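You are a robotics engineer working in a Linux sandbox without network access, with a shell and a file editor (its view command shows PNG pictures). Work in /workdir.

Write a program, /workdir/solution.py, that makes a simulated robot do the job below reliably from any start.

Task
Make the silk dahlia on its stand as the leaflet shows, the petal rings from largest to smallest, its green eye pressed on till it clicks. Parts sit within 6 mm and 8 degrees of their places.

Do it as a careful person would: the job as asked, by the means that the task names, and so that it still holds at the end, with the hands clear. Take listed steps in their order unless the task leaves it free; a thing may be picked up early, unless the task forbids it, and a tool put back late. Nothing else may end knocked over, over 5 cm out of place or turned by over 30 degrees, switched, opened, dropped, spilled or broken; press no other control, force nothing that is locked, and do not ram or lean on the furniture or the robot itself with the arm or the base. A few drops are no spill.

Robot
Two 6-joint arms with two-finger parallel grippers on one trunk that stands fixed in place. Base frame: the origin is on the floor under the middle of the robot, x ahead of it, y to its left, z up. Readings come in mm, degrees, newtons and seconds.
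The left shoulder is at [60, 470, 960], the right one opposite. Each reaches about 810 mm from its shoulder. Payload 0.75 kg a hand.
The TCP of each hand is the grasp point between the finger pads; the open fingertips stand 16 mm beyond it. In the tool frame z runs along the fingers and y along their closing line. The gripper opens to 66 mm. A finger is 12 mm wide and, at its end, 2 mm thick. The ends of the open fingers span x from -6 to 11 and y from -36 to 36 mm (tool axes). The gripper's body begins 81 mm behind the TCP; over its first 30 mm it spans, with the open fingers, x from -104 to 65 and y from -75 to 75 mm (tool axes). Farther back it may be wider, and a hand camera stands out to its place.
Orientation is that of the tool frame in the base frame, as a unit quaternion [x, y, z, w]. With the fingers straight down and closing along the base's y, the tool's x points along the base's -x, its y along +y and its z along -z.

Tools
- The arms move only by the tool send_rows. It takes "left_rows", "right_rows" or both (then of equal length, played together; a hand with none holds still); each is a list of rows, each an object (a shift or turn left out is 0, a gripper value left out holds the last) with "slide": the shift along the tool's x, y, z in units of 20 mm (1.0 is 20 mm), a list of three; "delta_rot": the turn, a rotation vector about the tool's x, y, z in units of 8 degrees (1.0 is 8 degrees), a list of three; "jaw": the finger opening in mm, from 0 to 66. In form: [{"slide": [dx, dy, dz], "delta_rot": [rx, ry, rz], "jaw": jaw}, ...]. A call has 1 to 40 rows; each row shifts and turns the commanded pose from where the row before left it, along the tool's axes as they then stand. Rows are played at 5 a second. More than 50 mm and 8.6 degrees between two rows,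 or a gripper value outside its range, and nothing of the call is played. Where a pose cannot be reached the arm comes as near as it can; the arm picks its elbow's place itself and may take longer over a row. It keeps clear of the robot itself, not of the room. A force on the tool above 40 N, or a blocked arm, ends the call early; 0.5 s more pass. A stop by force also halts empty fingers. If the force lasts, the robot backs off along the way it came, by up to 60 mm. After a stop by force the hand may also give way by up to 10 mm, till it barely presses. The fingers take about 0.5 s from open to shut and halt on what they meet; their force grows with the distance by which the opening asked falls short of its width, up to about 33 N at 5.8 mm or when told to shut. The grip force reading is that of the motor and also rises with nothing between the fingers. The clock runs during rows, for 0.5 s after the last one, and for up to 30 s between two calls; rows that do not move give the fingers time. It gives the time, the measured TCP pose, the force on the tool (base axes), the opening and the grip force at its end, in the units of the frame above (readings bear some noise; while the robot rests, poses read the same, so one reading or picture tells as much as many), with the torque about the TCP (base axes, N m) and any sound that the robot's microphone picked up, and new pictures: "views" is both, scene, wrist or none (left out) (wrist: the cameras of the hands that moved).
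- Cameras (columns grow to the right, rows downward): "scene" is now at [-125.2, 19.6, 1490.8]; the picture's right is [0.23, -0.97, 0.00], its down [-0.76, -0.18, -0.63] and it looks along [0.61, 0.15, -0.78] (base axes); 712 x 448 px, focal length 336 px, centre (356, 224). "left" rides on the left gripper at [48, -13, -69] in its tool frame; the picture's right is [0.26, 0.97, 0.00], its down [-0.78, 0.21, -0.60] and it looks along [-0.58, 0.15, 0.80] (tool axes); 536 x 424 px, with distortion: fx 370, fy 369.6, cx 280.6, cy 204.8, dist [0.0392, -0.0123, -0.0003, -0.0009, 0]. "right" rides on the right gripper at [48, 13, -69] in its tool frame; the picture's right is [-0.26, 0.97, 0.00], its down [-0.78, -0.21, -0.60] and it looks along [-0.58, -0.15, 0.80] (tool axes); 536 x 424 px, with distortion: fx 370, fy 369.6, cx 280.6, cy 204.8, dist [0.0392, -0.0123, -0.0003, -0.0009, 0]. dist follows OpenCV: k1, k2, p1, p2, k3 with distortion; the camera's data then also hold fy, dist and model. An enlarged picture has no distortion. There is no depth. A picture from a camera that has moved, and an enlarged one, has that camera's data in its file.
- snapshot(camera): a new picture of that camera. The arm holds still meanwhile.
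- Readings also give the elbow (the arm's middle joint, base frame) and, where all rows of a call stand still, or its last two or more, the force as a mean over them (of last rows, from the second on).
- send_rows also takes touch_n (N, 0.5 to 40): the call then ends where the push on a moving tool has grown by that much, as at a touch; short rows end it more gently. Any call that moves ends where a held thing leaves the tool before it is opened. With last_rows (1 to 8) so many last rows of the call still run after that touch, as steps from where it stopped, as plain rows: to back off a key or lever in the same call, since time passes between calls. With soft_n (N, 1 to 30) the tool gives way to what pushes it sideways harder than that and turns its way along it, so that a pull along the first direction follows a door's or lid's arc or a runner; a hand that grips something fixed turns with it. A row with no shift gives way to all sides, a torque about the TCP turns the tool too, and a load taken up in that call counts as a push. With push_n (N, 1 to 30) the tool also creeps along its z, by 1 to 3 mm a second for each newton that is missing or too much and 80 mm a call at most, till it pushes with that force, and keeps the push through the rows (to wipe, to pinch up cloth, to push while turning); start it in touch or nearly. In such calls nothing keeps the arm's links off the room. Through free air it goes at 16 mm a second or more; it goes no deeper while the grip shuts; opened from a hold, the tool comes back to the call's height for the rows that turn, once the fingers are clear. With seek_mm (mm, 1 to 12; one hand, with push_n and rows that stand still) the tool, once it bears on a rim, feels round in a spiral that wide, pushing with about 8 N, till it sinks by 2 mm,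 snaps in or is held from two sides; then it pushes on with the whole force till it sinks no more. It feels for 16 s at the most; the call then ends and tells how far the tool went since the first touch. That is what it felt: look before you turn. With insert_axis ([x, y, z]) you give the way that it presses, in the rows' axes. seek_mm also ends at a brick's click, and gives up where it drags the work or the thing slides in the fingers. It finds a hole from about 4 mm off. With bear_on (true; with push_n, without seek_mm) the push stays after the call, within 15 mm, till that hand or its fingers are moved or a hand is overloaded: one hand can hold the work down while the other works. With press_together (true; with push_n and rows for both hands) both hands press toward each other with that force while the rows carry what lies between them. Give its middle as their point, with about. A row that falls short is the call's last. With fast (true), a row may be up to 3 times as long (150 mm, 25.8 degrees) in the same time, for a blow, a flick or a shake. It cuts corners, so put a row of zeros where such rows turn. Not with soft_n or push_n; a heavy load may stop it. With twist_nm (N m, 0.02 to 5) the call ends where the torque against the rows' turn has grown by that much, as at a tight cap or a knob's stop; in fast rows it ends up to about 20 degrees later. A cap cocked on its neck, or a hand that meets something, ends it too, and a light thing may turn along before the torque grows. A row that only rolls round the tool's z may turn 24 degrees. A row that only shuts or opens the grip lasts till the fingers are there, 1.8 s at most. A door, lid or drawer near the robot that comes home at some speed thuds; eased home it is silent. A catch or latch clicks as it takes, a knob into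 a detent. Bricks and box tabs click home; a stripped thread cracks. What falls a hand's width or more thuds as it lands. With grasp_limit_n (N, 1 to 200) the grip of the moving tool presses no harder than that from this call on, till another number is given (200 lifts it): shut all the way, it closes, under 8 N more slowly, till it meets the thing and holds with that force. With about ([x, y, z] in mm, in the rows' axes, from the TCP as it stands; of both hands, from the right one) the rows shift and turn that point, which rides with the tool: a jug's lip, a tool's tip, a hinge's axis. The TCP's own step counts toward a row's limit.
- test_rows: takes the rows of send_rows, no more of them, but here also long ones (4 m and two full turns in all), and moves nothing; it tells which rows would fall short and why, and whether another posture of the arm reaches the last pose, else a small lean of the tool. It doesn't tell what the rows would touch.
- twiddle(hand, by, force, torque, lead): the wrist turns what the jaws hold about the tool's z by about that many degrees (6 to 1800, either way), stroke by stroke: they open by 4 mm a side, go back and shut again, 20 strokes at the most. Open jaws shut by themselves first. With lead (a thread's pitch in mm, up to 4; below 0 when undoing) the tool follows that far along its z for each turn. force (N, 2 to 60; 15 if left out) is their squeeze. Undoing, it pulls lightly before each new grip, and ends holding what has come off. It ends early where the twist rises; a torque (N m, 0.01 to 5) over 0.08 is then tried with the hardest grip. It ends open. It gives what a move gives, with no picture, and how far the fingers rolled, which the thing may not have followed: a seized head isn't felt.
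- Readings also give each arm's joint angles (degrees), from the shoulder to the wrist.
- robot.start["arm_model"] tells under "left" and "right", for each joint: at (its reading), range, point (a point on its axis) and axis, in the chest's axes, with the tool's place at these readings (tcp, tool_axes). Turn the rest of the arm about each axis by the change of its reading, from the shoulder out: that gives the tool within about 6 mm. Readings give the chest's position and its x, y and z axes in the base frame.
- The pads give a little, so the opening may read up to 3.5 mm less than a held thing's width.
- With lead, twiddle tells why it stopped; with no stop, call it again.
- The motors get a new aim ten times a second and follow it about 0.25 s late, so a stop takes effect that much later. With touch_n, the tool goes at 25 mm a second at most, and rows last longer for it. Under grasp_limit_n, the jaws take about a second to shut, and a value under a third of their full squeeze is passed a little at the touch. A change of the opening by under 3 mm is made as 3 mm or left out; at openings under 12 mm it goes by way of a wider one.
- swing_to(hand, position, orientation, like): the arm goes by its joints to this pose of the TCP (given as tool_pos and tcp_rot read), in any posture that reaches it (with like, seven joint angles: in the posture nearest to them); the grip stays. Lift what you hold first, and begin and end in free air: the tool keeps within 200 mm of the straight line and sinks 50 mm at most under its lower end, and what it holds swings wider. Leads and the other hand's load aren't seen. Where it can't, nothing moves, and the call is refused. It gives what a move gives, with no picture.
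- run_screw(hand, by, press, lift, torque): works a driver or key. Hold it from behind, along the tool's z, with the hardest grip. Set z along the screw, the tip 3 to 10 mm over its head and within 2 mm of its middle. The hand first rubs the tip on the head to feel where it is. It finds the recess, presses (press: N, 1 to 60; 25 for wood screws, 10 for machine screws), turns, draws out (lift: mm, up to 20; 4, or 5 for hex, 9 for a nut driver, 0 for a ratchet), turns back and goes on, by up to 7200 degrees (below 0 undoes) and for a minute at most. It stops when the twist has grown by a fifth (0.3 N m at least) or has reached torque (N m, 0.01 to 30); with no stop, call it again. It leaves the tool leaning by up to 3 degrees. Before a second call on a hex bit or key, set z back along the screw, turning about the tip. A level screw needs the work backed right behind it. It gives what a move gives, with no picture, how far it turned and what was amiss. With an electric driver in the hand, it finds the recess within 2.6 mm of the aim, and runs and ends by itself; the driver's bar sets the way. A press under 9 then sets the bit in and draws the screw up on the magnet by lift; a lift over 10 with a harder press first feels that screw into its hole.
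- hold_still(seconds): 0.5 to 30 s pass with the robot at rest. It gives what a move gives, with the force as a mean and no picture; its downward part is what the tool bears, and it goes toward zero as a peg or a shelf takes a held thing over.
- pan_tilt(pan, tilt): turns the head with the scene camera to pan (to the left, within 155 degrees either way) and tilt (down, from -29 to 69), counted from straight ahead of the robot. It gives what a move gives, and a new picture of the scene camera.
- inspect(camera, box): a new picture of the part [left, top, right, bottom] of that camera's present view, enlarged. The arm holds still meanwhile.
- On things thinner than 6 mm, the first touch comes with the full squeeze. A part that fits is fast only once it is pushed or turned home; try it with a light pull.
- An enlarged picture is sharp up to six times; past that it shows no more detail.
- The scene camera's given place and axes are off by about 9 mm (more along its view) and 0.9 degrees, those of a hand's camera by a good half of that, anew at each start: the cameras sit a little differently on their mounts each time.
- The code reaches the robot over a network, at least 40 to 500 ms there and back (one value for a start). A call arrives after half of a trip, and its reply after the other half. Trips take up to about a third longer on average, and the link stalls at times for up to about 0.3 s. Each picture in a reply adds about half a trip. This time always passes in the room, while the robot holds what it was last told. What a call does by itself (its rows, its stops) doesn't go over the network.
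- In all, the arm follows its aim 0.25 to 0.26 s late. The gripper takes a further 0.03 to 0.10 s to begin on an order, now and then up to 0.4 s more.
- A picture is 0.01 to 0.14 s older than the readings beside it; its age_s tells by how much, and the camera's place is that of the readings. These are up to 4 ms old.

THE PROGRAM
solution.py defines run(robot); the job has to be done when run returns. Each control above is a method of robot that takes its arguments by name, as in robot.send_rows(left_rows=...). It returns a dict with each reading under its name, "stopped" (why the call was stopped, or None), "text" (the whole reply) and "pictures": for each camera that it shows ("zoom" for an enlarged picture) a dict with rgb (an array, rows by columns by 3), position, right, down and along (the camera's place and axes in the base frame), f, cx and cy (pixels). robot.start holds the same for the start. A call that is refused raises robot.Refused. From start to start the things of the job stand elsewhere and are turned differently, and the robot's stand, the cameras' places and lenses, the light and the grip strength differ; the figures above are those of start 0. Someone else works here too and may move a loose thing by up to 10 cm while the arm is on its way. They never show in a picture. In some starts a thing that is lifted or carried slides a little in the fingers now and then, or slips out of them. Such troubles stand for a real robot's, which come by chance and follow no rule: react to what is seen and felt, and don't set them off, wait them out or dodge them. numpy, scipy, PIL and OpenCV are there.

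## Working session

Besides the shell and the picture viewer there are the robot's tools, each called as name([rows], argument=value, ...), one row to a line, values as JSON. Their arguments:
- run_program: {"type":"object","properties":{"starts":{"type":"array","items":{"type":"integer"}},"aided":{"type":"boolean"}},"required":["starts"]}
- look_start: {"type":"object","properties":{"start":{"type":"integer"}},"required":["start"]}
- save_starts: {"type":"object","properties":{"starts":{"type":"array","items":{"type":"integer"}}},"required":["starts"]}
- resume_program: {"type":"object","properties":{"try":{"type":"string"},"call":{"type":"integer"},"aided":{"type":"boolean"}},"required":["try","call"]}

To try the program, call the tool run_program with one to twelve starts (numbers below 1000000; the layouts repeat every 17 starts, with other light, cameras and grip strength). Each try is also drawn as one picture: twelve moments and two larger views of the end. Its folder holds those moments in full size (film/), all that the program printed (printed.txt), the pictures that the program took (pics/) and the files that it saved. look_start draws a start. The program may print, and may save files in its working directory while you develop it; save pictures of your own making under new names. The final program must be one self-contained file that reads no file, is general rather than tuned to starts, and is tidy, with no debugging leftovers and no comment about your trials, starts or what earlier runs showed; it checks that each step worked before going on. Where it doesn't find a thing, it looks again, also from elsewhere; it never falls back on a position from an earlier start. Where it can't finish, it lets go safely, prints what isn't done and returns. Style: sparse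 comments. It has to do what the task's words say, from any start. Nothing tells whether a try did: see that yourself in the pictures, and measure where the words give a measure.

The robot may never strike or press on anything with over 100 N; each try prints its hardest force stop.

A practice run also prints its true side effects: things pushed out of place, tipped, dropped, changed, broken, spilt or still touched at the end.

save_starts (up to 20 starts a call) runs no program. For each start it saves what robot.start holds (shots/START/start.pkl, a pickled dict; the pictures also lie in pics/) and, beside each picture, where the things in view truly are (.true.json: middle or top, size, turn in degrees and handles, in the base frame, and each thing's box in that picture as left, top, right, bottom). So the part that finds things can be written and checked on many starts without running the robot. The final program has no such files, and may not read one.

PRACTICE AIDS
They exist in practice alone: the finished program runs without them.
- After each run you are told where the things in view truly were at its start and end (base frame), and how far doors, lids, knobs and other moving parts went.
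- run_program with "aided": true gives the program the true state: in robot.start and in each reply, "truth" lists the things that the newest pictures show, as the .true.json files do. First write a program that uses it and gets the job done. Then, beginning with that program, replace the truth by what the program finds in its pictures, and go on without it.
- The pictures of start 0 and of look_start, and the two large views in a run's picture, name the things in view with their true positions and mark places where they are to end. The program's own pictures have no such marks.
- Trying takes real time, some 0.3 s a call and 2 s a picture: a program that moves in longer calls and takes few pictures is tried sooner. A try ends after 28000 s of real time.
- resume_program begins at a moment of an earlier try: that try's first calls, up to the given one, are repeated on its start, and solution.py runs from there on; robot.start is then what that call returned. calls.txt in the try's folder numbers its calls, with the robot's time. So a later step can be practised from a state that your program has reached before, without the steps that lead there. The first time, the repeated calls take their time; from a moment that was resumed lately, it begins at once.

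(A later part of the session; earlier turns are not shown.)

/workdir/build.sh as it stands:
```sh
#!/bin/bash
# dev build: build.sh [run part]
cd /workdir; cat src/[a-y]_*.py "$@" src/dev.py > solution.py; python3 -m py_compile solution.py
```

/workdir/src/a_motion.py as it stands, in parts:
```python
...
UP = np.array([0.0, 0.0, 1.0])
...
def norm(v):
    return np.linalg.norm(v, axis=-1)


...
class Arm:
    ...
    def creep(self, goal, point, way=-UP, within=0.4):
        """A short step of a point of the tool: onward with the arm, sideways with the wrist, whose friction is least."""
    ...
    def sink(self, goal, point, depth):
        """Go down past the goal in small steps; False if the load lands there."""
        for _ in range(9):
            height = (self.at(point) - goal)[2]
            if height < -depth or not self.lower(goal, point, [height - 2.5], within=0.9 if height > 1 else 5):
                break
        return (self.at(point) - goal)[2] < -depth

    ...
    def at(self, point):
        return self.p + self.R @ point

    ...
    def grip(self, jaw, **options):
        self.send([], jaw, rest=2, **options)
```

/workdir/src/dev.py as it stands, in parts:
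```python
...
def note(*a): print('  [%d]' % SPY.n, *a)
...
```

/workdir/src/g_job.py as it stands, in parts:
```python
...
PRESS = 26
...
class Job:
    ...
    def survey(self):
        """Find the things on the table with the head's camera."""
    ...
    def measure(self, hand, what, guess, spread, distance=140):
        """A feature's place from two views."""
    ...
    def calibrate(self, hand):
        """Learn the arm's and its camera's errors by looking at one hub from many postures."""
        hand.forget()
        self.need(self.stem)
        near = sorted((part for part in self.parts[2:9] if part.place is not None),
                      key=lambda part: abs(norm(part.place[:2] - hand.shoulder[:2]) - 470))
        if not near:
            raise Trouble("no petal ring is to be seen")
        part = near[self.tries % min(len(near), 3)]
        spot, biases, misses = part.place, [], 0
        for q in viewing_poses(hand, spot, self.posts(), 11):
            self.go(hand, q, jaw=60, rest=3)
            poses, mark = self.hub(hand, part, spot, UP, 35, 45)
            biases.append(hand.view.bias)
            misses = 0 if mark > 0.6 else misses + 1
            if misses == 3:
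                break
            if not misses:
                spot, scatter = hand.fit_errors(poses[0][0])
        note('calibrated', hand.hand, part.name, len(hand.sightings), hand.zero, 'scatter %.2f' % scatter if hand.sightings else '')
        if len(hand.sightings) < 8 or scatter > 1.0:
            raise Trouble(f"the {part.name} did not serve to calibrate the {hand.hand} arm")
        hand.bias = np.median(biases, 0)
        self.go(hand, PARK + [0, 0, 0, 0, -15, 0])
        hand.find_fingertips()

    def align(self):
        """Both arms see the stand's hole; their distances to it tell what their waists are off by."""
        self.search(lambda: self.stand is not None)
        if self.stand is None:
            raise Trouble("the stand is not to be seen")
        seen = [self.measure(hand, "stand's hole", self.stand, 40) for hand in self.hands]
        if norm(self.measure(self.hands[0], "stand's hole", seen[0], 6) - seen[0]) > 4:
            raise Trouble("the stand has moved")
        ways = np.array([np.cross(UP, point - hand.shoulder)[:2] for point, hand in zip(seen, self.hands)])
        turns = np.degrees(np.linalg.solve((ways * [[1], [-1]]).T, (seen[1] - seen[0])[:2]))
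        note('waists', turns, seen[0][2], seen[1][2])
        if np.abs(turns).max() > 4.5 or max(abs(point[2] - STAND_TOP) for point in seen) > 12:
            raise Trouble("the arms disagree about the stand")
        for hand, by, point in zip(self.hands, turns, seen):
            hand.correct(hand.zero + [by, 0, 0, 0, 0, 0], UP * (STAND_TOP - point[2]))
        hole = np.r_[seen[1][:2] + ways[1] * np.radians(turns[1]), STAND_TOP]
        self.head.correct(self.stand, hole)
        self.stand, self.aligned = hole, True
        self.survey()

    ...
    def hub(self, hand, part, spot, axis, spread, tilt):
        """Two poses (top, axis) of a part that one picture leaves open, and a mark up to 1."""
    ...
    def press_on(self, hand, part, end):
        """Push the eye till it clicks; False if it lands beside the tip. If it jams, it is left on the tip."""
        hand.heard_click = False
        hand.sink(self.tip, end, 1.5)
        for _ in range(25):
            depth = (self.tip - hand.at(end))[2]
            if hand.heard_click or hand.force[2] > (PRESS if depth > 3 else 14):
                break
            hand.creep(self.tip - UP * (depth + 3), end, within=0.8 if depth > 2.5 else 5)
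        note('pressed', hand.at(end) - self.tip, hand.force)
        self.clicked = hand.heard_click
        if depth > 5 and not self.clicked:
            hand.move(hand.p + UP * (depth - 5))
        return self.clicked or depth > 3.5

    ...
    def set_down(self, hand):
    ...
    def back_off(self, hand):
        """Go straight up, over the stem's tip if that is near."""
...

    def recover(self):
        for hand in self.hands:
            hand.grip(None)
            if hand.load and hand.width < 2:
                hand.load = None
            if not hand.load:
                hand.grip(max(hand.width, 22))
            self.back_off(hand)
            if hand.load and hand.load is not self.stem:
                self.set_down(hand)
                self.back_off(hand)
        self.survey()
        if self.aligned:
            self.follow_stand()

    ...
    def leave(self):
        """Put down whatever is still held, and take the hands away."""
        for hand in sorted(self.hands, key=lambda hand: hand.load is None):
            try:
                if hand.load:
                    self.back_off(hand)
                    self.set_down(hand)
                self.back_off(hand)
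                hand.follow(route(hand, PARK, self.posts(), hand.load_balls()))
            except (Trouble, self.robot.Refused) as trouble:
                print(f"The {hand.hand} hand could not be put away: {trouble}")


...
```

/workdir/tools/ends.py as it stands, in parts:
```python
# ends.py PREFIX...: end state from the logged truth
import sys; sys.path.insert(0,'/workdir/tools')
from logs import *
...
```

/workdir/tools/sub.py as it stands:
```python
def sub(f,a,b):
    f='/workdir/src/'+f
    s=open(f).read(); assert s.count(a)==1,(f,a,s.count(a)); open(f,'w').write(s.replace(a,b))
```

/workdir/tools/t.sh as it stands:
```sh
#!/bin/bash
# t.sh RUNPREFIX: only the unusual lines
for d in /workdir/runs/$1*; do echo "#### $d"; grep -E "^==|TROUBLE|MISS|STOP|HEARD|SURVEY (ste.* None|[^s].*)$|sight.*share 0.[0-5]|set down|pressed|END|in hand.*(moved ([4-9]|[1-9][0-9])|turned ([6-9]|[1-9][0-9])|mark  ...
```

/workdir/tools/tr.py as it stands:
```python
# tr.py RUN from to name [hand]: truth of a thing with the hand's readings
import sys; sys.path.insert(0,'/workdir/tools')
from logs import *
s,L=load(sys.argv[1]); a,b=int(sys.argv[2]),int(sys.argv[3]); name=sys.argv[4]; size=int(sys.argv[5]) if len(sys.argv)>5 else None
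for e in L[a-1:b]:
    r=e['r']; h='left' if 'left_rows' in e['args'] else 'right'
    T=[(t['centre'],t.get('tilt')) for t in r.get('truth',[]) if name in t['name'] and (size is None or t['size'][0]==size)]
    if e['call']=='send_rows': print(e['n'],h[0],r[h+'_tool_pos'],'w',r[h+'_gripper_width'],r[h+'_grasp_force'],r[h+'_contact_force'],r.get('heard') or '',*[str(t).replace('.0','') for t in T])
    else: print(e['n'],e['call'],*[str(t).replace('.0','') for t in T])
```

```bash
cd /workdir; cat > /tmp/e2.py <<'EOF'
import sys; sys.path.insert(0,'/workdir/tools')
from sub import sub
sub('g_job.py','''self.hub(hand, part, spot, UP, 35, 45)''','''self.hub(hand, part, spot, UP, 35 if hand.sightings else 55 + 5 * self.tries, 45)''')
sub('g_job.py','''self.measure(hand, "stand's hole", self.stand, 40)''','''self.measure(hand, "stand's hole", self.stand, 48 + 4 * self.tries)''')
sub('g_job.py','''    def recover(self):
        for hand in self.hands:
            hand.grip(None)
            if hand.load and hand.width < 2:
                hand.load = None
            if not hand.load:
                hand.grip(max(hand.width, 22))
            self.back_off(hand)
            if hand.load and hand.load is not self.stem:
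                self.set_down(hand)
                self.back_off(hand)
        self.survey()
''','''    def come_free(self, hand):
        """Back off; fingers that are empty, or have shut on the stem or the fixed eye, open first."""
        hand.grip(None)
        at_stem = self.tip is not None and norm((hand.at(hand.tip) - self.tip)[:2]) < 25
        if hand.width < (7 if at_stem else 2) or hand.load is self.eye and self.clicked:
            hand.load = None
        if not hand.load:
            hand.grip(max(hand.width, 22))
        self.back_off(hand)

    def recover(self):
        for hand in self.hands:
            self.come_free(hand)
            if hand.load and hand.load is not self.stem:
                self.set_down(hand)
                self.back_off(hand)
        self.survey()
''')
sub('g_job.py','''        hand.heard_click = False
        hand.sink(self.tip, end, 1.5)
        for _ in range(25):
            depth = (self.tip - hand.at(end))[2]
            if hand.heard_click or hand.force[2] > (PRESS if depth > 3 else 14):
                break
            hand.creep(self.tip - UP * (depth + 3), end, within=0.8 if depth > 2.5 else 5)
        note('pressed', hand.at(end) - self.tip, hand.force)
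        self.clicked = hand.heard_click
''','''        hand.heard_click = False
        try:
            hand.sink(self.tip, end, 1.5)
            for _ in range(25):
                depth = (self.tip - hand.at(end))[2]
                if hand.heard_click or hand.force[2] > (PRESS if depth > 3 else 14):
                    break
                hand.creep(self.tip - UP * (depth + 3), end, within=0.8 if depth > 2.5 else 5)
        finally:
            self.clicked = hand.heard_click
        note('pressed', hand.at(end) - self.tip, hand.force)
''')
sub('g_job.py','''                if hand.load:
                    self.back_off(hand)
                    self.set_down(hand)
                self.back_off(hand)
''','''                self.come_free(hand)
                if hand.load:
                    self.set_down(hand)
                    self.back_off(hand)
''')
EOF
python3 /tmp/e2.py; grep -A12 "calibrate \['right" runs/050_start117/notes.txt | cut -c1-150 | head -8; grep -A30 "set_stem" runs/050_start114/notes.txt | cut -c1-150; grep -A12 "put_on \['calyx" runs/050_start116/notes.txt | cut -c1-150;  grep -A12 "leaf collar" runs/050_start114/notes.txt | cut -c1-150
```

```text
== calibrate ['right']
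  [61] calibrated right 62 mm ring 0 [0. 0. 0. 0. 0. 0.] 
  [61] TROUBLE the 62 mm ring did not serve to calibrate the right arm
  [76] leaflet [ 747.96  165.98   66.   1005.  ]
  [76] SURVEY 62 mm ring [364.11 -89.56 757.  ] [ 393.89 -124.96  757.  ]
  [110] calibrated right calyx 11 [-0.    0.07 -0.05  0.21 -0.26  2.91] scatter 0.21
tip right [ 2.83 -0.19 17.15] 0.6679841897233202
== align []
== set_stem []
  [131] stem [ 0.16  0.1  -0.29]
  [133]    sight stem's tip [ 553.54 -357.55  925.09] share 0.78
  [133] stem in hand [17.91 -0.64 -0.01] 3.4
  [135]    sight stem's tip [ 553.05 -357.5   975.26] share 0.75
  [135] stem in hand [17.87 -0.3   0.07] 3.7
  [137]    sight stem's tip [487.2   65.59 991.53] share 0.79
  [137] stem in hand [17.95 -0.2  -0.18] 3.7
  [140]    sight stand's hole [485.4   65.84 777.87] share 0.72
  [146] foot [1.76 0.58 0.  ] angle 87
  [159] planted [ 3.4   5.31 -0.55] [1.8 3.3 8.5]
  [159] MISS
  [161] stem in hand [18.01 -0.35  1.13] 3.7
  [164]    sight stand's hole [487.97  65.68 777.98] share 0.74
  [169]    sight stand's hole [485.48  66.25 779.04] share 0.76
  [170] foot [-3.35 -2.01  0.  ] angle 90
  [172] stem in hand [18.21 -0.25  0.53] 3.7
  [175]    sight stand's hole [485.32  66.28 778.88] share 0.75
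  [180]    sight stand's hole [487.73  65.72 778.23] share 0.79
  [181] foot [0.47 0.71 0.  ] angle 86
  [193] planted [ 3.89  1.17 -0.85] [1.2 1.7 6.6]
  [193] MISS
  [195] stem in hand [18.35 -0.35  1.35] 3.7
  [198]    sight stand's hole [487.42  65.94 778.6 ] share 0.78
  [203]    sight stand's hole [485.33  65.99 778.8 ] share 0.72
  [204] foot [-3.37 -2.47  0.  ] angle 86
  [206] stem in hand [18.48 -0.25  0.96] 3.7
  [209]    sight stand's hole [485.6   66.08 779.4 ] share 0.72
  [214]    sight stand's hole [487.46  65.64 778.6 ] share 0.78
  [215] foot [0.47 0.11 0.  ] angle 86
  [234] planted [ -0.32  -0.35 -30.62] [0.6 1.3 2. ]
== put_on ['calyx']
  [295]    view [ 6.75 -2.14  1.28] tilt 0 16 mark 0.94
  [298]    view [ 6.99 -2.4   0.88] tilt 0 66 mark 0.97
  [301] TROUBLE the calyx has moved
  [318] SURVEY calyx [485.47 -85.24 760.  ] [ 458.04 -128.35  760.  ]
  [323]    view [ 6.38 -3.27  1.6 ] tilt 0 16 mark 0.92
  [326]    view [ 6.36 -3.63  1.32] tilt 0 73 mark 0.94
  [337] at [-0.88 -0.39  0.51] up -1.0 [-3.5 -4.1  2.2] tilt 0 lean 41
  [339] in hand [ 2.72 -0.37 12.56] moved 0.8 turned 0.7 lean 40.8 side 0.0 seen 41.0 -0.7 mark 0.86 13.2
  [339]    covered 5.5 reached 7.6
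  [341] in hand [ 2.78 -0.36 12.47] moved 0.1 turned 0.0 lean 40.8 side 0.0 seen 41.0 -0.8 mark 0.84 13.2
  [344] in hand [ 2.77 -0.35 12.42] moved 0.0 turned 0.0 lean 40.8 side 0.0 seen 40.8 -0.5 mark 0.91 13.2
  [350] in hand [ 2.77 -0.35 12.43] moved 0.0 turned 0.0 lean 40.8 side 0.0 seen 41.2 -0.7 mark 0.91 13.2
  [118] SURVEY first leaf collar [ 566.35 -201.83  766.  ] [ 486.4  -155.03  766.  ]
  [118] SURVEY second leaf collar [ 471.78 -167.7   766.  ] [ 581.95 -189.15  766.  ]
  [118] SURVEY 124 mm ring [569.72 367.58 757.  ] [586.62 389.13 757.  ]
== set_stem []
  [131] stem [ 0.16  0.1  -0.29]
  [133]    sight stem's tip [ 553.54 -357.55  925.09] share 0.78
  [133] stem in hand [17.91 -0.64 -0.01] 3.4
  [135]    sight stem's tip [ 553.05 -357.5   975.26] share 0.75
  [135] stem in hand [17.87 -0.3   0.07] 3.7
  [137]    sight stem's tip [487.2   65.59 991.53] share 0.79
  [137] stem in hand [17.95 -0.2  -0.18] 3.7
  [140]    sight stand's hole [485.4   65.84 777.87] share 0.72
  [146] foot [1.76 0.58 0.  ] angle 87
  [159] planted [ 3.4   5.31 -0.55] [1.8 3.3 8.5]
--
== put_on ['first leaf collar']
  [254]    view [ 3.11  8.1  -6.32] tilt 20 37 mark 1.00
  [257]    view [ 3.26  8.28 -6.25] tilt 20 76 mark 1.00
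  [267] at [0.45 0.34 0.59] up -0.2 [0.1 0.5 0.8] tilt 20 lean 41
  [269] in hand [ 4.44 -0.21 11.26] moved 0.8 turned 0.3 lean 41.0 side 0.0 seen 40.8 0.5 mark 0.82 12.1
  [269]    covered 7.0 reached 9.6
  [271] in hand [ 4.43 -0.2  11.25] moved 0.0 turned 0.5 lean 40.5 side 0.0 seen 39.8 0.7 mark 0.83 12.1
  [273] in hand [ 4.43 -0.21 11.25] moved 0.0 turned 0.5 lean 40.0 side 0.0 seen 39.9 0.6 mark 0.99 12.1
  [279] in hand [ 4.44 -0.21 11.25] moved 0.0 turned 0.0 lean 40.0 side 0.0 seen 40.0 0.5 mark 0.98 12.1
  [290] down [ -0.18  -0.05 -46.49] [0.5 1.  2.2] share 0.87
  [294] top first leaf collar dz -0.1 miss 0.8 share 0.69
== put_on ['second leaf collar']
  [301]    view [-4.81  7.86  0.06] tilt 0 19 mark 1.00
  [304]    view [-4.78  7.84  0.19] tilt 0 60 mark 1.00
  [314] at [0.42 0.38 0.09] up 0.2 [-3.  -1.9  2.3] tilt 0 lean 41
  [316] in hand [ 4.56 -0.25 11.66] moved 0.4 turned 0.1 lean 41.0 side 0.0 seen 41.2 -0.3 mark 0.89 12.4
  [316]    covered 6.6 reached 9.4
  [318] in hand [ 4.55 -0.25 11.68] moved 0.0 turned 0.0 lean 41.0 side 0.0 seen 40.8 -0.1 mark 0.89 12.1
  [320] in hand [ 4.53 -0.22 11.67] moved 0.0 turned 0.0 lean 41.0 side 0.0 seen 40.9 0.2 mark 0.89 12.1
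  [326] in hand [ 4.5  -0.22 11.71] moved 0.1 turned 0.5 lean 40.5 side 0.0 seen 40.4 0.4 mark 0.88 12.1
  [338] down [  0.08  -0.2  -43.72] [1.7 1.8 1.6] share 0.87
  [342] top second leaf collar dz -0.3 miss 0.0 share 0.72
== put_on ['calyx']
  [348]    view [ 2.68  3.39 -7.04] tilt 1 17 mark 1.00
  [351]    view [ 2.64  3.7  -7.35] tilt 0 69 mark 1.00
  [366] at [ 0.67  0.04 -0.21] up 0.6 [1.4 0.3 2.3] tilt 0 lean 38
  [368] in hand [ 1.71 -0.22 13.08] moved 0.9 turned 0.6 lean 37.9 side 0.0 seen 37.7 0.4 mark 0.79 12.7
  [368]    covered 5.2 reached 6.5
  [370] in hand [ 1.78 -0.13 12.96] moved 0.2 turned 0.0 lean 37.9 side 0.0 seen 37.6 0.4 mark 0.77 12.7
  [373] in hand [ 1.9  -0.23 12.97] moved 0.2 turned 0.0 lean 37.9 side 0.0 seen 38.1 0.2 mark 0.96 12.4
  [379] in hand [ 1.9  -0.22 12.96] moved 0.0 turned 0.0 lean 37.9 side 0.0 seen 38.2 0.3 mark 0.93 12.4
  [395] down [ -0.61  -0.34 -45.03] [-0.7 -1.2  1.9] share 0.91
  [399] top calyx dz 0.7 miss 0.3 share 0.77
== put_on ['124 mm ring']
```

```bash
cd /workdir; python3 tools/tr.py runs/050_start114 146 160 stem | cut -c1-150; python3 tools/tr.py runs/050_start117 172 188 stem | cut -c1-150; grep -E "foot|planted" runs/050_start117/notes.txt; grep -c "planted" runs/04[6-9]*/notes.txt | sed 's/.*start//;s/.notes.txt//' | tr '\n' ' '
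```

```text
146 inspect ([488, 67, 898], 1)
147 r [475.0, 60.8, 963.0] w 3.7 33.2 [-0.9, -1.1, 0.6]  ([486, 68, 886], 0)
148 r [475.9, 62.0, 960.9] w 3.7 32.3 [-0.2, 1.9, 1.3]  ([488, 70, 883], 1)
149 r [475.8, 61.7, 958.0] w 3.7 33.3 [0.3, 1.4, 1.9]  ([488, 69, 881], 1)
150 r [475.9, 61.1, 952.4] w 3.7 32.9 [0.3, 0.0, 2.0]  ([487, 69, 875], 1)
151 r [475.8, 60.7, 950.1] w 3.7 32.8 [0.3, 0.0, 1.6]  ([487, 68, 873], 1)
152 r [475.7, 60.7, 949.6] w 3.7 33.1 [0.5, 1.2, 0.7]  ([487, 68, 872], 0)
153 r [475.8, 60.6, 949.1] w 3.7 33.2 [-2.0, -1.9, -0.2]  ([487, 68, 871], 0)
154 r [475.6, 61.6, 948.5] w 3.7 33.1 [0.4, 1.2, 0.6]  ([487, 69, 871], 1)
155 r [475.7, 61.8, 948.4] w 3.7 32.7 [-0.1, 0.9, 1.3]  ([487, 70, 871], 1)
156 r [475.1, 62.0, 946.3] w 3.7 32.9 [0.9, 1.4, 2.6]  ([487, 70, 869], 1)
157 r [475.4, 62.3, 946.0] w 3.7 32.8 [0.7, 1.4, 5.2]  ([487, 70, 869], 1)
158 r [476.0, 63.1, 946.1] w 3.7 33.4 [0.9, 1.8, 5.7]  ([487, 71, 869], 1)
159 r [476.9, 63.6, 946.0] w 3.7 32.6 [1.8, 3.3, 8.5]  ([488, 71, 869], 0)
160 r [477.5, 63.6, 965.2] w 3.7 33.0 [3.1, 5.4, -0.9]  ([488, 71, 888], 0)
172 r [386.4, 59.2, 954.0] w 3.6 31.5 [1.3, -0.1, 2.1]  ([382, 71, 883], 1)
173 r [385.6, 59.5, 950.9] w 3.6 31.9 [0.1, 0.4, 1.4]  ([381, 71, 880], 1)
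174 r [384.4, 58.4, 944.2] w 3.6 32.1 [2.0, 1.3, 0.5]  ([380, 70, 873], 0)
175 r [384.4, 58.4, 944.0] w 3.6 31.8 [-2.9, -2.9, 0.2]  ([380, 70, 872], 0)
176 r [384.9, 58.4, 943.2] w 3.6 32.1 [-1.8, -3.1, 0.3]  ([380, 70, 872], 0)
177 r [386.2, 59.1, 943.4] w 3.6 32.1 [-0.8, -0.7, 0.3]  ([382, 71, 872], 1)
178 r [385.8, 59.3, 943.5] w 3.6 32.3 [-1.1, -0.8, 0.4]  ([381, 71, 872], 1)
179 r [385.7, 59.3, 943.4] w 3.6 32.0 [-1.2, -0.7, 0.5]  ([381, 71, 872], 1)
180 r [385.2, 58.4, 943.5] w 3.6 31.4 [-1.5, -2.4, 0.8]  ([380, 70, 872], 0)
181 r [385.8, 59.8, 942.2] w 3.6 31.6 [2.2, 1.6, 1.3]  ([381, 72, 871], 1)
182 r [384.9, 59.1, 941.9] w 3.6 31.7 [1.0, 0.3, 0.4]  ([380, 71, 870], 1)
183 r [385.1, 58.9, 941.5] w 3.6 31.7 [0.5, 0.4, 1.1]  ([381, 71, 870], 1)
184 r [385.7, 59.5, 941.4] w 3.6 32.1 [-0.6, -1.4, 1.5]  ([381, 71, 870], 1)
185 r [386.3, 59.7, 940.1] w 3.6 32.1 [0.6, 0.8, 3.8]  ([382, 71, 869], 1)
186 r [386.6, 60.0, 940.1] w 3.6 32.2 [2.8, 0.5, 3.6]  ([382, 72, 869], 1)
187 r [387.2, 60.4, 939.7] w 3.6 31.9 [2.5, 2.4, 6.6]  ([383, 72, 869], 0)
188 r [387.3, 59.9, 957.9] w 3.6 31.9 [1.7, 1.3, -2.1]  ([383, 71, 887], 0)
  [170] foot [-1.75  0.65  0.  ] angle 87
  [187] planted [ 1.84  3.09 -1.95] [2.5 2.4 6.6]
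  [198] foot [ 1.85 -1.46  0.  ] angle 91
  [214] planted [  0.33   0.65 -30.68] [ 0.  -0.4  2.1]
85:0 87:0 88:1 89:0 90:2 91:1 92:0 93:1 94:1 96:1 97:1 98:1 85:0 87:0 89:0 92:0 95:0 85:0 87:1 89:2 92:1 95:0 96:0 102:2 103:1 104:1 105:1 106:2 107:1 109:1 112:1 
```

```bash
cd /workdir; ./build.sh
```

```text
(no output)
```

run_program(starts=[110,118,119,120,121,122,123,124], aided=true)

```text
start 110: the program ran to its end; ended at 978 s after 626 calls; force stops 0; side effects: none; picture: runs/051_start110/film.png
truly, at the start (base frame, mm): flower stand middle [469.0, -54.0, 760.0], turned -163.0 degrees; dahlia stem middle [552.0, -358.0, 837.0], turned -90.0 degrees; dahlia leaf collar middle [513.0, -240.0, 757.0], turned -90.0 degrees; dahlia leaf collar middle [613.0, -176.0, 757.0], turned 93.0 degrees; dahlia calyx middle [441.0, -162.0, 754.0], turned 95.0 degrees; petal ring middle [590.0, 420.0, 754.0], turned -49.0 degrees; petal ring middle [424.0, 172.0, 756.0], turned 95.0 degrees; petal ring middle [330.0, 310.0, 760.0], turned 22.0 degrees; petal ring middle [594.0, 184.0, 761.0], turned 129.0 degrees; petal ring middle [355.0, -181.0, 762.0], turned 101.0 degrees; petal ring middle [459.0, -412.0, 754.0], turned 140.0 degrees; stamen crown middle [621.0, -350.0, 752.0], turned 120.0 degrees; flower eye middle [369.0, -290.0, 755.0], turned 102.0 degrees; dahlia trimmings board middle [465.0, -280.0, 757.0], turned -90.0 degrees; dahlia parts board middle [474.0, 300.0, 747.0], turned -89.0 degrees
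truly, at the end (base frame, mm): flower stand middle [469.0, -54.0, 760.0], turned -163.0 degrees; dahlia stem middle [469.0, -53.0, 835.0], turned -82.0 degrees; dahlia leaf collar middle [469.0, -53.0, 811.0], turned 71.0 degrees; dahlia leaf collar middle [469.0, -54.0, 829.0], turned 65.0 degrees; dahlia calyx middle [469.0, -53.0, 844.0], turned 82.0 degrees; petal ring middle [469.0, -53.0, 856.0], turned 171.0 degrees; petal ring middle [469.0, -52.0, 870.0], turned 141.0 degrees; petal ring middle [478.0, -30.0, 898.0], turned -142.0 degrees; petal ring middle [594.0, 184.0, 761.0], turned 129.0 degrees; petal ring middle [353.0, -182.0, 762.0], turned 101.0 degrees; petal ring middle [459.0, -412.0, 754.0], turned 142.0 degrees; stamen crown middle [620.0, -350.0, 752.0], turned 121.0 degrees; flower eye middle [368.0, -291.0, 755.0], turned 102.0 degrees; dahlia parts board middle [474.0, 300.0, 747.0], turned -89.0 degrees; dahlia trimmings board middle [463.0, -281.0, 757.0], turned -90.0 degrees
Stopped, as the stem's tip is not where it was expected. Not in place: 96 mm ring, 82 mm ring, 62 mm ring, 48 mm ring, stamen crown, eye.

start 118: the program ran to its end; ended at 1805 s after 785 calls; force stops 0; side effects: none; picture: runs/051_start118/film.png
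truly, at the start (base frame, mm): flower stand middle [483.0, -13.0, 760.0], turned -55.0 degrees; dahlia stem middle [552.0, -308.0, 837.0], turned -90.0 degrees; dahlia leaf collar middle [513.0, -190.0, 757.0], turned -90.0 degrees; dahlia leaf collar middle [596.0, -194.0, 757.0], turned -74.0 degrees; dahlia calyx middle [445.0, -150.0, 754.0], turned -90.0 degrees; petal ring middle [517.0, 416.0, 754.0], turned -6.0 degrees; petal ring middle [339.0, 277.0, 758.0], turned 142.0 degrees; petal ring middle [350.0, 424.0, 760.0], turned -20.0 degrees; petal ring middle [531.0, 216.0, 761.0], turned -93.0 degrees; petal ring middle [324.0, -200.0, 762.0], turned -97.0 degrees; petal ring middle [372.0, -347.0, 760.0], turned 133.0 degrees; stamen crown middle [585.0, -360.0, 750.0], turned 158.0 degrees; flower eye middle [447.0, -336.0, 755.0], turned -54.0 degrees; dahlia trimmings board middle [465.0, -230.0, 757.0], turned -90.0 degrees; dahlia parts board middle [472.0, 336.0, 747.0], turned -96.0 degrees
truly, at the end (base frame, mm): flower stand middle [483.0, -13.0, 760.0], turned -55.0 degrees; dahlia stem middle [483.0, -12.0, 835.0], turned -88.0 degrees; dahlia leaf collar middle [483.0, -12.0, 811.0], turned -5.0 degrees; dahlia leaf collar middle [483.0, -12.0, 829.0], turned -8.0 degrees; dahlia calyx middle [483.0, -11.0, 844.0], turned -168.0 degrees; petal ring middle [554.0, 270.0, 760.0], turned -123.0 degrees; petal ring middle [339.0, 277.0, 758.0], turned 142.0 degrees; petal ring middle [350.0, 424.0, 760.0], turned -20.0 degrees; petal ring middle [532.0, 220.0, 766.0], turned -98.0 degrees; petal ring middle [324.0, -200.0, 762.0], turned -97.0 degrees; petal ring middle [372.0, -347.0, 760.0], turned 133.0 degrees; stamen crown middle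 [585.0, -360.0, 750.0], turned 158.0 degrees; flower eye middle [447.0, -336.0, 755.0], turned -54.0 degrees; dahlia parts board middle [472.0, 336.0, 747.0], turned -96.0 degrees
Stopped, as the 124 mm ring is not to be seen. Not in place: 124 mm ring, 110 mm ring, 96 mm ring, 82 mm ring, 62 mm ring, 48 mm ring, stamen crown, eye.

start 119: the program ran to its end; ended at 1319 s after 707 calls; force stops 0; side effects: none; picture: runs/051_start119/film.png
truly, at the start (base frame, mm): flower stand middle [484.0, -75.0, 760.0], turned 155.0 degrees; dahlia stem middle [652.0, -358.0, 837.0], turned -90.0 degrees; dahlia leaf collar middle [613.0, -240.0, 757.0], turned -90.0 degrees; dahlia leaf collar middle [710.0, -249.0, 757.0], turned 178.0 degrees; dahlia calyx middle [520.0, -244.0, 754.0], turned -176.0 degrees; petal ring middle [635.0, 403.0, 751.0], turned 94.0 degrees; petal ring middle [502.0, 157.0, 757.0], turned 125.0 degrees; petal ring middle [457.0, 392.0, 760.0], turned 159.0 degrees; petal ring middle [661.0, 166.0, 761.0], turned 29.0 degrees; petal ring middle [436.0, -332.0, 762.0], turned -140.0 degrees; petal ring middle [714.0, -317.0, 760.0], turned 15.0 degrees; stamen crown middle [552.0, -406.0, 752.0], turned 108.0 degrees; flower eye middle [502.0, -316.0, 755.0], turned -178.0 degrees; dahlia parts board middle [567.0, 278.0, 747.0], turned -93.0 degrees; dahlia trimmings board middle [565.0, -280.0, 757.0], turned -90.0 degrees
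truly, at the end (base frame, mm): flower stand middle [484.0, -75.0, 760.0], turned 155.0 degrees; dahlia stem middle [483.0, -75.0, 835.0], turned -48.0 degrees; dahlia leaf collar middle [483.0, -75.0, 829.0], turned -65.0 degrees; dahlia leaf collar middle [483.0, -74.0, 811.0], turned -71.0 degrees; petal ring middle [482.0, -74.0, 856.0], turned -42.0 degrees; petal ring middle [481.0, -74.0, 869.0], turned 158.0 degrees; petal ring middle [481.0, -75.0, 881.0], turned -77.0 degrees; petal ring middle [772.0, 455.0, 753.0], turned 52.0 degrees; petal ring middle [436.0, -332.0, 762.0], turned -140.0 degrees; petal ring middle [714.0, -317.0, 760.0], turned 15.0 degrees; stamen crown middle [552.0, -406.0, 752.0], turned 108.0 degrees; flower eye middle [502.0, -316.0, 755.0], turned -178.0 degrees
Stopped, as a place is out of the left hand's reach. Not in place: 82 mm ring, 62 mm ring, 48 mm ring, stamen crown, eye.

start 120: the program ran to its end; ended at 492 s after 300 calls; force stops 0; side effects: none; picture: runs/051_start120/film.png
truly, at the start (base frame, mm): flower stand middle [397.0, -22.0, 760.0], turned 150.0 degrees; dahlia stem middle [570.0, -413.0, 837.0], turned -90.0 degrees; dahlia leaf collar middle [532.0, -295.0, 757.0], turned -90.0 degrees; dahlia leaf collar middle [599.0, -295.0, 757.0], turned -90.0 degrees; dahlia calyx middle [464.0, -254.0, 754.0], turned -90.0 degrees; petal ring middle [564.0, 324.0, 754.0], turned -108.0 degrees; petal ring middle [366.0, 146.0, 758.0], turned -164.0 degrees; petal ring middle [299.0, 351.0, 757.0], turned -160.0 degrees; petal ring middle [561.0, 175.0, 761.0], turned -135.0 degrees; petal ring middle [349.0, -265.0, 762.0], turned 27.0 degrees; petal ring middle [418.0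, -447.0, 760.0], turned 105.0 degrees; stamen crown middle [523.0, -434.0, 755.0], turned 156.0 degrees; flower eye middle [593.0, -478.0, 747.0], turned -56.0 degrees; dahlia parts board middle [452.0, 232.0, 747.0], turned -93.0 degrees; dahlia trimmings board middle [483.0, -334.0, 757.0], turned -90.0 degrees; dahlia leaflet middle [753.0, -85.0, 873.0], turned -89.0 degrees
truly, at the end (base frame, mm): flower stand middle [397.0, -22.0, 760.0], turned 150.0 degrees; dahlia stem middle [398.0, -22.0, 835.0], turned -60.0 degrees; dahlia leaf collar middle [398.0, -22.0, 811.0], turned 45.0 degrees; dahlia leaf collar middle [599.0, -295.0, 757.0], turned -90.0 degrees; dahlia calyx middle [464.0, -254.0, 754.0], turned -90.0 degrees; petal ring middle [564.0, 324.0, 754.0], turned -108.0 degrees; petal ring middle [366.0, 146.0, 758.0], turned -164.0 degrees; petal ring middle [299.0, 351.0, 757.0], turned -160.0 degrees; petal ring middle [561.0, 175.0, 761.0], turned -135.0 degrees; petal ring middle [349.0, -265.0, 762.0], turned 27.0 degrees; petal ring middle [418.0, -447.0, 760.0], turned 105.0 degrees; stamen crown middle [523.0, -434.0, 755.0], turned 156.0 degrees
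Stopped, as the arm fell short of a pose. Not in place: second leaf collar, calyx, 124 mm ring, 110 mm ring, 96 mm ring, 82 mm ring, 62 mm ring, 48 mm ring, stamen crown, eye.
The left hand could not be put away: the arm fell short of a pose
The right hand could not be put away: the arm fell short of a pose

start 121: the program ran to its end; ended at 1375 s after 752 calls; force stops 0; side effects: none; picture: runs/051_start121/film.png
truly, at the start (base frame, mm): flower stand middle [486.0, 19.0, 760.0], turned 12.0 degrees; dahlia stem middle [557.0, -357.0, 837.0], turned -85.0 degrees; dahlia leaf collar middle [531.0, -148.0, 751.0], turned -73.0 degrees; dahlia leaf collar middle [600.0, -186.0, 757.0], turned -76.0 degrees; dahlia calyx middle [531.0, -261.0, 754.0], turned -49.0 degrees; petal ring middle [546.0, 415.0, 754.0], turned 118.0 degrees; petal ring middle [350.0, 174.0, 756.0], turned -91.0 degrees; petal ring middle [315.0, 353.0, 758.0], turned -79.0 degrees; petal ring middle [541.0, 198.0, 761.0], turned -84.0 degrees; petal ring middle [321.0, -212.0, 762.0], turned -65.0 degrees; petal ring middle [379.0, -329.0, 760.0], turned -65.0 degrees; stamen crown middle [391.0, -391.0, 755.0], turned 117.0 degrees; flower eye middle [536.0, -320.0, 755.0], turned 82.0 degrees; dahlia parts board middle [471.0, 299.0, 747.0], turned -91.0 degrees; dahlia trimmings board middle [464.0, -286.0, 757.0], turned -85.0 degrees; dahlia leaflet middle [757.0, 7.0, 873.0], turned -92.0 degrees
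truly, at the end (base frame, mm): flower stand middle [486.0, 19.0, 760.0], turned 12.0 degrees; dahlia leaf collar middle [486.0, 18.0, 829.0], turned -22.0 degrees; dahlia leaf collar middle [485.0, 19.0, 811.0], turned -24.0 degrees; petal ring middle [485.0, 17.0, 856.0], turned -162.0 degrees; petal ring middle [485.0, 17.0, 869.0], turned -12.0 degrees; petal ring middle [485.0, 17.0, 881.0], turned 20.0 degrees; petal ring middle [485.0, 16.0, 891.0], turned -70.0 degrees; petal ring middle [484.0, 16.0, 900.0], turned 107.0 degrees; petal ring middle [484.0, 16.0, 907.0], turned 107.0 degrees; stamen crown middle [485.0, 16.0, 911.0], turned -73.0 degrees; flower eye middle [485.0, 15.0, 921.0], turned -171.0 degrees; dahlia parts board middle [471.0, 299.0, 747.0], turned -91.0 degrees; dahlia trimmings board middle [464.0, -286.0, 757.0], turned -85.0 degrees

start 122: the program ran to its end; ended at 1270 s after 755 calls; force stops 0; side effects: none; picture: runs/051_start122/film.png
truly, at the start (base frame, mm): flower stand middle [493.0, 19.0, 760.0], turned -158.0 degrees; dahlia stem middle [552.0, -358.0, 837.0], turned -90.0 degrees; dahlia leaf collar middle [331.0, -362.0, 757.0], turned -92.0 degrees; dahlia leaf collar middle [609.0, -172.0, 757.0], turned 76.0 degrees; dahlia calyx middle [495.0, -223.0, 754.0], turned -100.0 degrees; petal ring middle [528.0, 413.0, 753.0], turned 37.0 degrees; petal ring middle [399.0, 179.0, 758.0], turned 96.0 degrees; petal ring middle [328.0, 416.0, 759.0], turned 157.0 degrees; petal ring middle [550.0, 214.0, 761.0], turned -90.0 degrees; petal ring middle [317.0, -190.0, 762.0], turned -174.0 degrees; petal ring middle [626.0, -332.0, 754.0], turned -90.0 degrees; stamen crown middle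 [555.0, -305.0, 755.0], turned 24.0 degrees; flower eye middle [477.0, -354.0, 755.0], turned -81.0 degrees; dahlia trimmings board middle [465.0, -280.0, 757.0], turned -90.0 degrees; dahlia parts board middle [465.0, 290.0, 747.0], turned -90.0 degrees
truly, at the end (base frame, mm): flower stand middle [493.0, 19.0, 760.0], turned -158.0 degrees; dahlia leaf collar middle [492.0, 18.0, 811.0], turned 135.0 degrees; dahlia leaf collar middle [493.0, 17.0, 829.0], turned 134.0 degrees; petal ring middle [492.0, 17.0, 856.0], turned -119.0 degrees; petal ring middle [492.0, 16.0, 869.0], turned -165.0 degrees; petal ring middle [492.0, 16.0, 881.0], turned -14.0 degrees; petal ring middle [492.0, 16.0, 891.0], turned -64.0 degrees; petal ring middle [492.0, 16.0, 900.0], turned -9.0 degrees; petal ring middle [492.0, 16.0, 907.0], turned 20.0 degrees; stamen crown middle [492.0, 15.0, 911.0], turned 131.0 degrees; flower eye middle [492.0, 15.0, 921.0], turned 48.0 degrees; dahlia trimmings board middle [465.0, -280.0, 757.0], turned -90.0 degrees; dahlia parts board middle [465.0, 290.0, 747.0], turned -90.0 degrees

start 123: the program ran to its end; ended at 1313 s after 756 calls; force stops 0; side effects: none; picture: runs/051_start123/film.png
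truly, at the start (base frame, mm): flower stand middle [424.0, 57.0, 760.0], turned -79.0 degrees; dahlia stem middle [552.0, -358.0, 837.0], turned -90.0 degrees; dahlia leaf collar middle [331.0, -198.0, 757.0], turned -51.0 degrees; dahlia leaf collar middle [630.0, -363.0, 750.0], turned 121.0 degrees; dahlia calyx middle [499.0, -215.0, 754.0], turned -71.0 degrees; petal ring middle [497.0, 380.0, 754.0], turned -93.0 degrees; petal ring middle [308.0, 212.0, 758.0], turned 86.0 degrees; petal ring middle [322.0, 419.0, 760.0], turned -175.0 degrees; petal ring middle [446.0, 227.0, 761.0], turned 35.0 degrees; petal ring middle [592.0, -167.0, 762.0], turned -107.0 degrees; petal ring middle [377.0, -298.0, 760.0], turned -77.0 degrees; stamen crown middle [534.0, -398.0, 755.0], turned -158.0 degrees; flower eye middle [480.0, -369.0, 755.0], turned 17.0 degrees; dahlia trimmings board middle [465.0, -280.0, 757.0], turned -90.0 degrees; dahlia parts board middle [446.0, 306.0, 747.0], turned -93.0 degrees
truly, at the end (base frame, mm): flower stand middle [424.0, 57.0, 760.0], turned -79.0 degrees; dahlia leaf collar middle [424.0, 56.0, 811.0], turned 137.0 degrees; dahlia leaf collar middle [424.0, 56.0, 829.0], turned 137.0 degrees; petal ring middle [425.0, 55.0, 856.0], turned 81.0 degrees; petal ring middle [425.0, 54.0, 869.0], turned -38.0 degrees; petal ring middle [426.0, 54.0, 881.0], turned -114.0 degrees; petal ring middle [426.0, 54.0, 891.0], turned 87.0 degrees; petal ring middle [426.0, 54.0, 900.0], turned -49.0 degrees; petal ring middle [426.0, 54.0, 907.0], turned 143.0 degrees; stamen crown middle [426.0, 54.0, 911.0], turned 178.0 degrees; flower eye middle [426.0, 54.0, 921.0], turned 178.0 degrees; dahlia parts board middle [446.0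, 306.0, 747.0], turned -93.0 degrees

start 124: the program ran to its end; ended at 1154 s after 718 calls; force stops 0; side effects: none; picture: runs/051_start124/film.png
truly, at the start (base frame, mm): flower stand middle [405.0, -38.0, 760.0], turned -141.0 degrees; dahlia stem middle [558.0, -400.0, 837.0], turned -89.0 degrees; dahlia leaf collar middle [516.0, -283.0, 757.0], turned -89.0 degrees; dahlia leaf collar middle [583.0, -281.0, 757.0], turned -89.0 degrees; dahlia calyx middle [447.0, -244.0, 754.0], turned -89.0 degrees; petal ring middle [580.0, 367.0, 754.0], turned 178.0 degrees; petal ring middle [378.0, 138.0, 758.0], turned 118.0 degrees; petal ring middle [408.0, 365.0, 760.0], turned 174.0 degrees; petal ring middle [559.0, 180.0, 761.0], turned -61.0 degrees; petal ring middle [305.0, -257.0, 756.0], turned 18.0 degrees; petal ring middle [366.0, -424.0, 760.0], turned -12.0 degrees; stamen crown middle [465.0, -462.0, 747.0], turned -39.0 degrees; flower eye middle [514.0, -370.0, 755.0], turned 52.0 degrees; dahlia trimmings board middle [469.0, -324.0, 757.0], turned -89.0 degrees; dahlia parts board middle [448.0, 256.0, 747.0], turned -88.0 degrees
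truly, at the end (base frame, mm): flower stand middle [405.0, -38.0, 760.0], turned -141.0 degrees; dahlia leaf collar middle [406.0, -38.0, 811.0], turned -126.0 degrees; dahlia leaf collar middle [406.0, -38.0, 829.0], turned 50.0 degrees; petal ring middle [407.0, -38.0, 856.0], turned -132.0 degrees; petal ring middle [407.0, -38.0, 869.0], turned -126.0 degrees; petal ring middle [407.0, -38.0, 881.0], turned -101.0 degrees; petal ring middle [408.0, -38.0, 891.0], turned 162.0 degrees; petal ring middle [408.0, -38.0, 900.0], turned 134.0 degrees; petal ring middle [408.0, -38.0, 907.0], turned -48.0 degrees; stamen crown middle [408.0, -38.0, 911.0], turned -83.0 degrees; flower eye middle [408.0, -38.0, 921.0], turned 107.0 degrees; dahlia trimmings board middle [469.0, -324.0, 757.0], turned -89.0 degrees; dahlia parts board middle [448.0, 256.0, 747.0], turned -88.0 degrees
```

```bash
cd /workdir; tools/t.sh 051 150 | awk '!(/TROUBLE/ && seen[substr($0,index($0,"TROUBLE"))]++>2)'
```

```text
#### /workdir/runs/051_start110
== put_on ['96 mm ring']
  [459] STOP stopped in row 9 (left hand): the held thing left the tool; the commanded pose is now the measured one
  [459] TROUBLE stopped in row 9 (left hand): the held thing left the tool; the commanded pose is now the measured one
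  [477] SURVEY 96 mm ring None None
  [486]    sight stem's tip [474.24 -51.55 931.62] share 0.55
  [486] TROUBLE the stem's tip is not where it was expected
  [503] SURVEY 96 mm ring None None
  [508]    sight stem's tip [471.83 -52.38 913.66] share 0.39
  [508] TROUBLE the stem's tip is not where it was expected
  [525] SURVEY 96 mm ring None None
  [530]    sight stem's tip [472.13 -52.19 915.11] share 0.44
  [530] TROUBLE the stem's tip is not where it was expected
  [547] SURVEY 96 mm ring None None
  [552]    sight stem's tip [472.05 -52.51 915.47] share 0.32
  [569] SURVEY 96 mm ring None None
  [574]    sight stem's tip [472.44 -53.28 906.72] share 0.46
  [591] SURVEY 96 mm ring None None
  [596]    sight stem's tip [472.38 -51.8  920.3 ] share 0.46
  [613] SURVEY 96 mm ring None None
  [618]    sight stem's tip [471.59 -52.87 909.37] share 0.45
END calls 626 cpu 78
#### /workdir/runs/051_start118
== set_stem []
  [160] MISS
== put_on ['second leaf collar']
  [319] MISS [4.35 3.04 0.22] [2.  2.5 7.3]
== put_on ['124 mm ring']
  [430] STOP stopped in row 34 (left hand): the held thing left the tool; the commanded pose is now the measured one
  [430] TROUBLE stopped in row 34 (left hand): the held thing left the tool; the commanded pose is now the measured one
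  [445] SURVEY 124 mm ring None None
  [445] SURVEY 82 mm ring [543.58 212.8  757.  ] None
  [472] SURVEY 124 mm ring None None
  [472] SURVEY 82 mm ring None None
  [472] NOTE search [600.  90. 740.]
  [474] NOTE search [600. -90. 740.]
  [477] NOTE search [380. 130. 740.]
  [480] NOTE search [ 380. -130.  740.]
  [483] NOTE search [560. 400. 740.]
  [486] NOTE search [ 560. -400.  740.]
  [489] NOTE search [380. 400. 740.]
  [501] TROUBLE a smaller ring lies where the 124 mm ring was expected
  [516] SURVEY 124 mm ring [339.8  280.93 757.  ] None
  [516] SURVEY 82 mm ring None None
  [524] SURVEY 124 mm ring None None
  [524] SURVEY 82 mm ring None None
  [524] NOTE search [600.  90. 740.]
  [526] NOTE search [600. -90. 740.]
  [529] NOTE search [380. 130. 740.]
  [532] NOTE search [ 380. -130.  740.]
  [535] NOTE search [560. 400. 740.]
  [538] NOTE search [ 560. -400.  740.]
  [541] NOTE search [380. 400. 740.]
  [544] NOTE search [ 380. -400.  740.]
  [547] TROUBLE the 124 mm ring is not to be seen
  [562] SURVEY 124 mm ring None None
  [562] SURVEY 82 mm ring None None
  [570] SURVEY 124 mm ring None None
  [570] SURVEY 82 mm ring None None
  [570] NOTE search [600.  90. 740.]
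  [572] NOTE search [600. -90. 740.]
  [575] NOTE search [380. 130. 740.]
  [578] NOTE search [ 380. -130.  740.]
  [581] NOTE search [560. 400. 740.]
  [584] NOTE search [ 560. -400.  740.]
  [587] NOTE search [380. 400. 740.]
  [590] NOTE search [ 380. -400.  740.]
  [593] TROUBLE the 124 mm ring is not to be seen
  [608] SURVEY 124 mm ring None None
  [608] SURVEY 82 mm ring None None
  [616] SURVEY 124 mm ring None None
  [616] SURVEY 82 mm ring None None
  [616] NOTE search [600.  90. 740.]
  [618] NOTE search [600. -90. 740.]
  [621] NOTE search [380. 130. 740.]
  [624] NOTE search [ 380. -130.  740.]
  [627] NOTE search [560. 400. 740.]
  [630] NOTE search [ 560. -400.  740.]
  [633] NOTE search [380. 400. 740.]
  [636] NOTE search [ 380. -400.  740.]
  [639] TROUBLE the 124 mm ring is not to be seen
  [654] SURVEY 124 mm ring None None
  [654] SURVEY 82 mm ring None None
  [662] SURVEY 124 mm ring None None
  [662] SURVEY 82 mm ring None None
  [662] NOTE search [600.  90. 740.]
  [664] NOTE search [600. -90. 740.]
  [667] NOTE search [380. 130. 740.]
  [670] NOTE search [ 380. -130.  740.]
  [673] NOTE search [560. 400. 740.]
  [676] NOTE search [ 560. -400.  740.]
  [679] NOTE search [380. 400. 740.]
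  [682] NOTE search [ 380. -400.  740.]
  [700] SURVEY 124 mm ring None None
  [700] SURVEY 82 mm ring None None
  [708] SURVEY 124 mm ring None None
  [708] SURVEY 82 mm ring None None
  [708] NOTE search [600.  90. 740.]
  [710] NOTE search [600. -90. 740.]
  [713] NOTE search [380. 130. 740.]
  [716] NOTE search [ 380. -130.  740.]
  [719] NOTE search [560. 400. 740.]
  [722] NOTE search [ 560. -400.  740.]
  [725] NOTE search [380. 400. 740.]
  [728] NOTE search [ 380. -400.  740.]
  [746] SURVEY 124 mm ring None None
  [746] SURVEY 82 mm ring None None
  [754] SURVEY 124 mm ring None None
  [754] SURVEY 82 mm ring None None
  [754] NOTE search [600.  90. 740.]
  [756] NOTE search [600. -90. 740.]
  [759] NOTE search [380. 130. 740.]
  [762] NOTE search [ 380. -130.  740.]
  [765] NOTE search [560. 400. 740.]
  [768] NOTE search [ 560. -400.  740.]
  [771] NOTE search [380. 400. 740.]
  [774] NOTE search [ 380. -400.  740.]
END calls 785 cpu 126
#### /workdir/runs/051_start119
== put_on ['82 mm ring']
  [513] TROUBLE the 82 mm ring has to be taken anew
  [515] set down 82 mm ring [775.5  450.5  745.92] tilt 11
  [543] NOTE stand moved [-27.18  -1.07   0.  ] [-0.25  0.61 -0.  ]
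  [551] TROUBLE a place is out of the left hand's reach
  [575] TROUBLE a place is out of the left hand's reach
  [595] NOTE stand moved [-26.8   -0.41   0.  ] [-0.43  1.02 -0.  ]
  [603] TROUBLE a place is out of the left hand's reach
END calls 707 cpu 106
#### /workdir/runs/051_start120
== put_on ['second leaf collar']
  [244] STOP stopped in row 18 (right hand): the arm was blocked; the commanded pose is now the measured one
  [248] TROUBLE the second leaf collar is not where it was seen
  [255] TROUBLE the arm fell short of a pose
  [262] TROUBLE the arm fell short of a pose
  [269] TROUBLE the arm fell short of a pose
END calls 300 cpu 34
#### /workdir/runs/051_start121
== align []
  [102]    sight stand's hole [479.93  25.2  774.47] share 0.46
== put_on ['48 mm ring']
  [623] in hand [ 5.23 -1.07 22.2 ] moved 5.4 turned 2.2 lean 37.3 side 2.0 seen 37.4 4.7 mark 0.94 44.9
== put_on ['eye']
  [738] pressed [  0.19   0.51 -11.21] [ 1.3  1.9 14.5]
END calls 752 cpu 79
#### /workdir/runs/051_start122
== put_on ['eye']
  [741] pressed [ -0.31  -0.11 -10.31] [ 1.5  0.9 10.6]
END calls 755 cpu 79
#### /workdir/runs/051_start123
== put_on ['eye']
  [679] TROUBLE the eye is not where it was seen
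  [742] pressed [ -0.22   0.46 -11.77] [ 0.2  0.8 13.9]
END calls 756 cpu 80
#### /workdir/runs/051_start124
== put_on ['eye']
  [704] pressed [  0.89   0.17 -12.18] [-1.8 -3.7 10.8]
END calls 718 cpu 74
```

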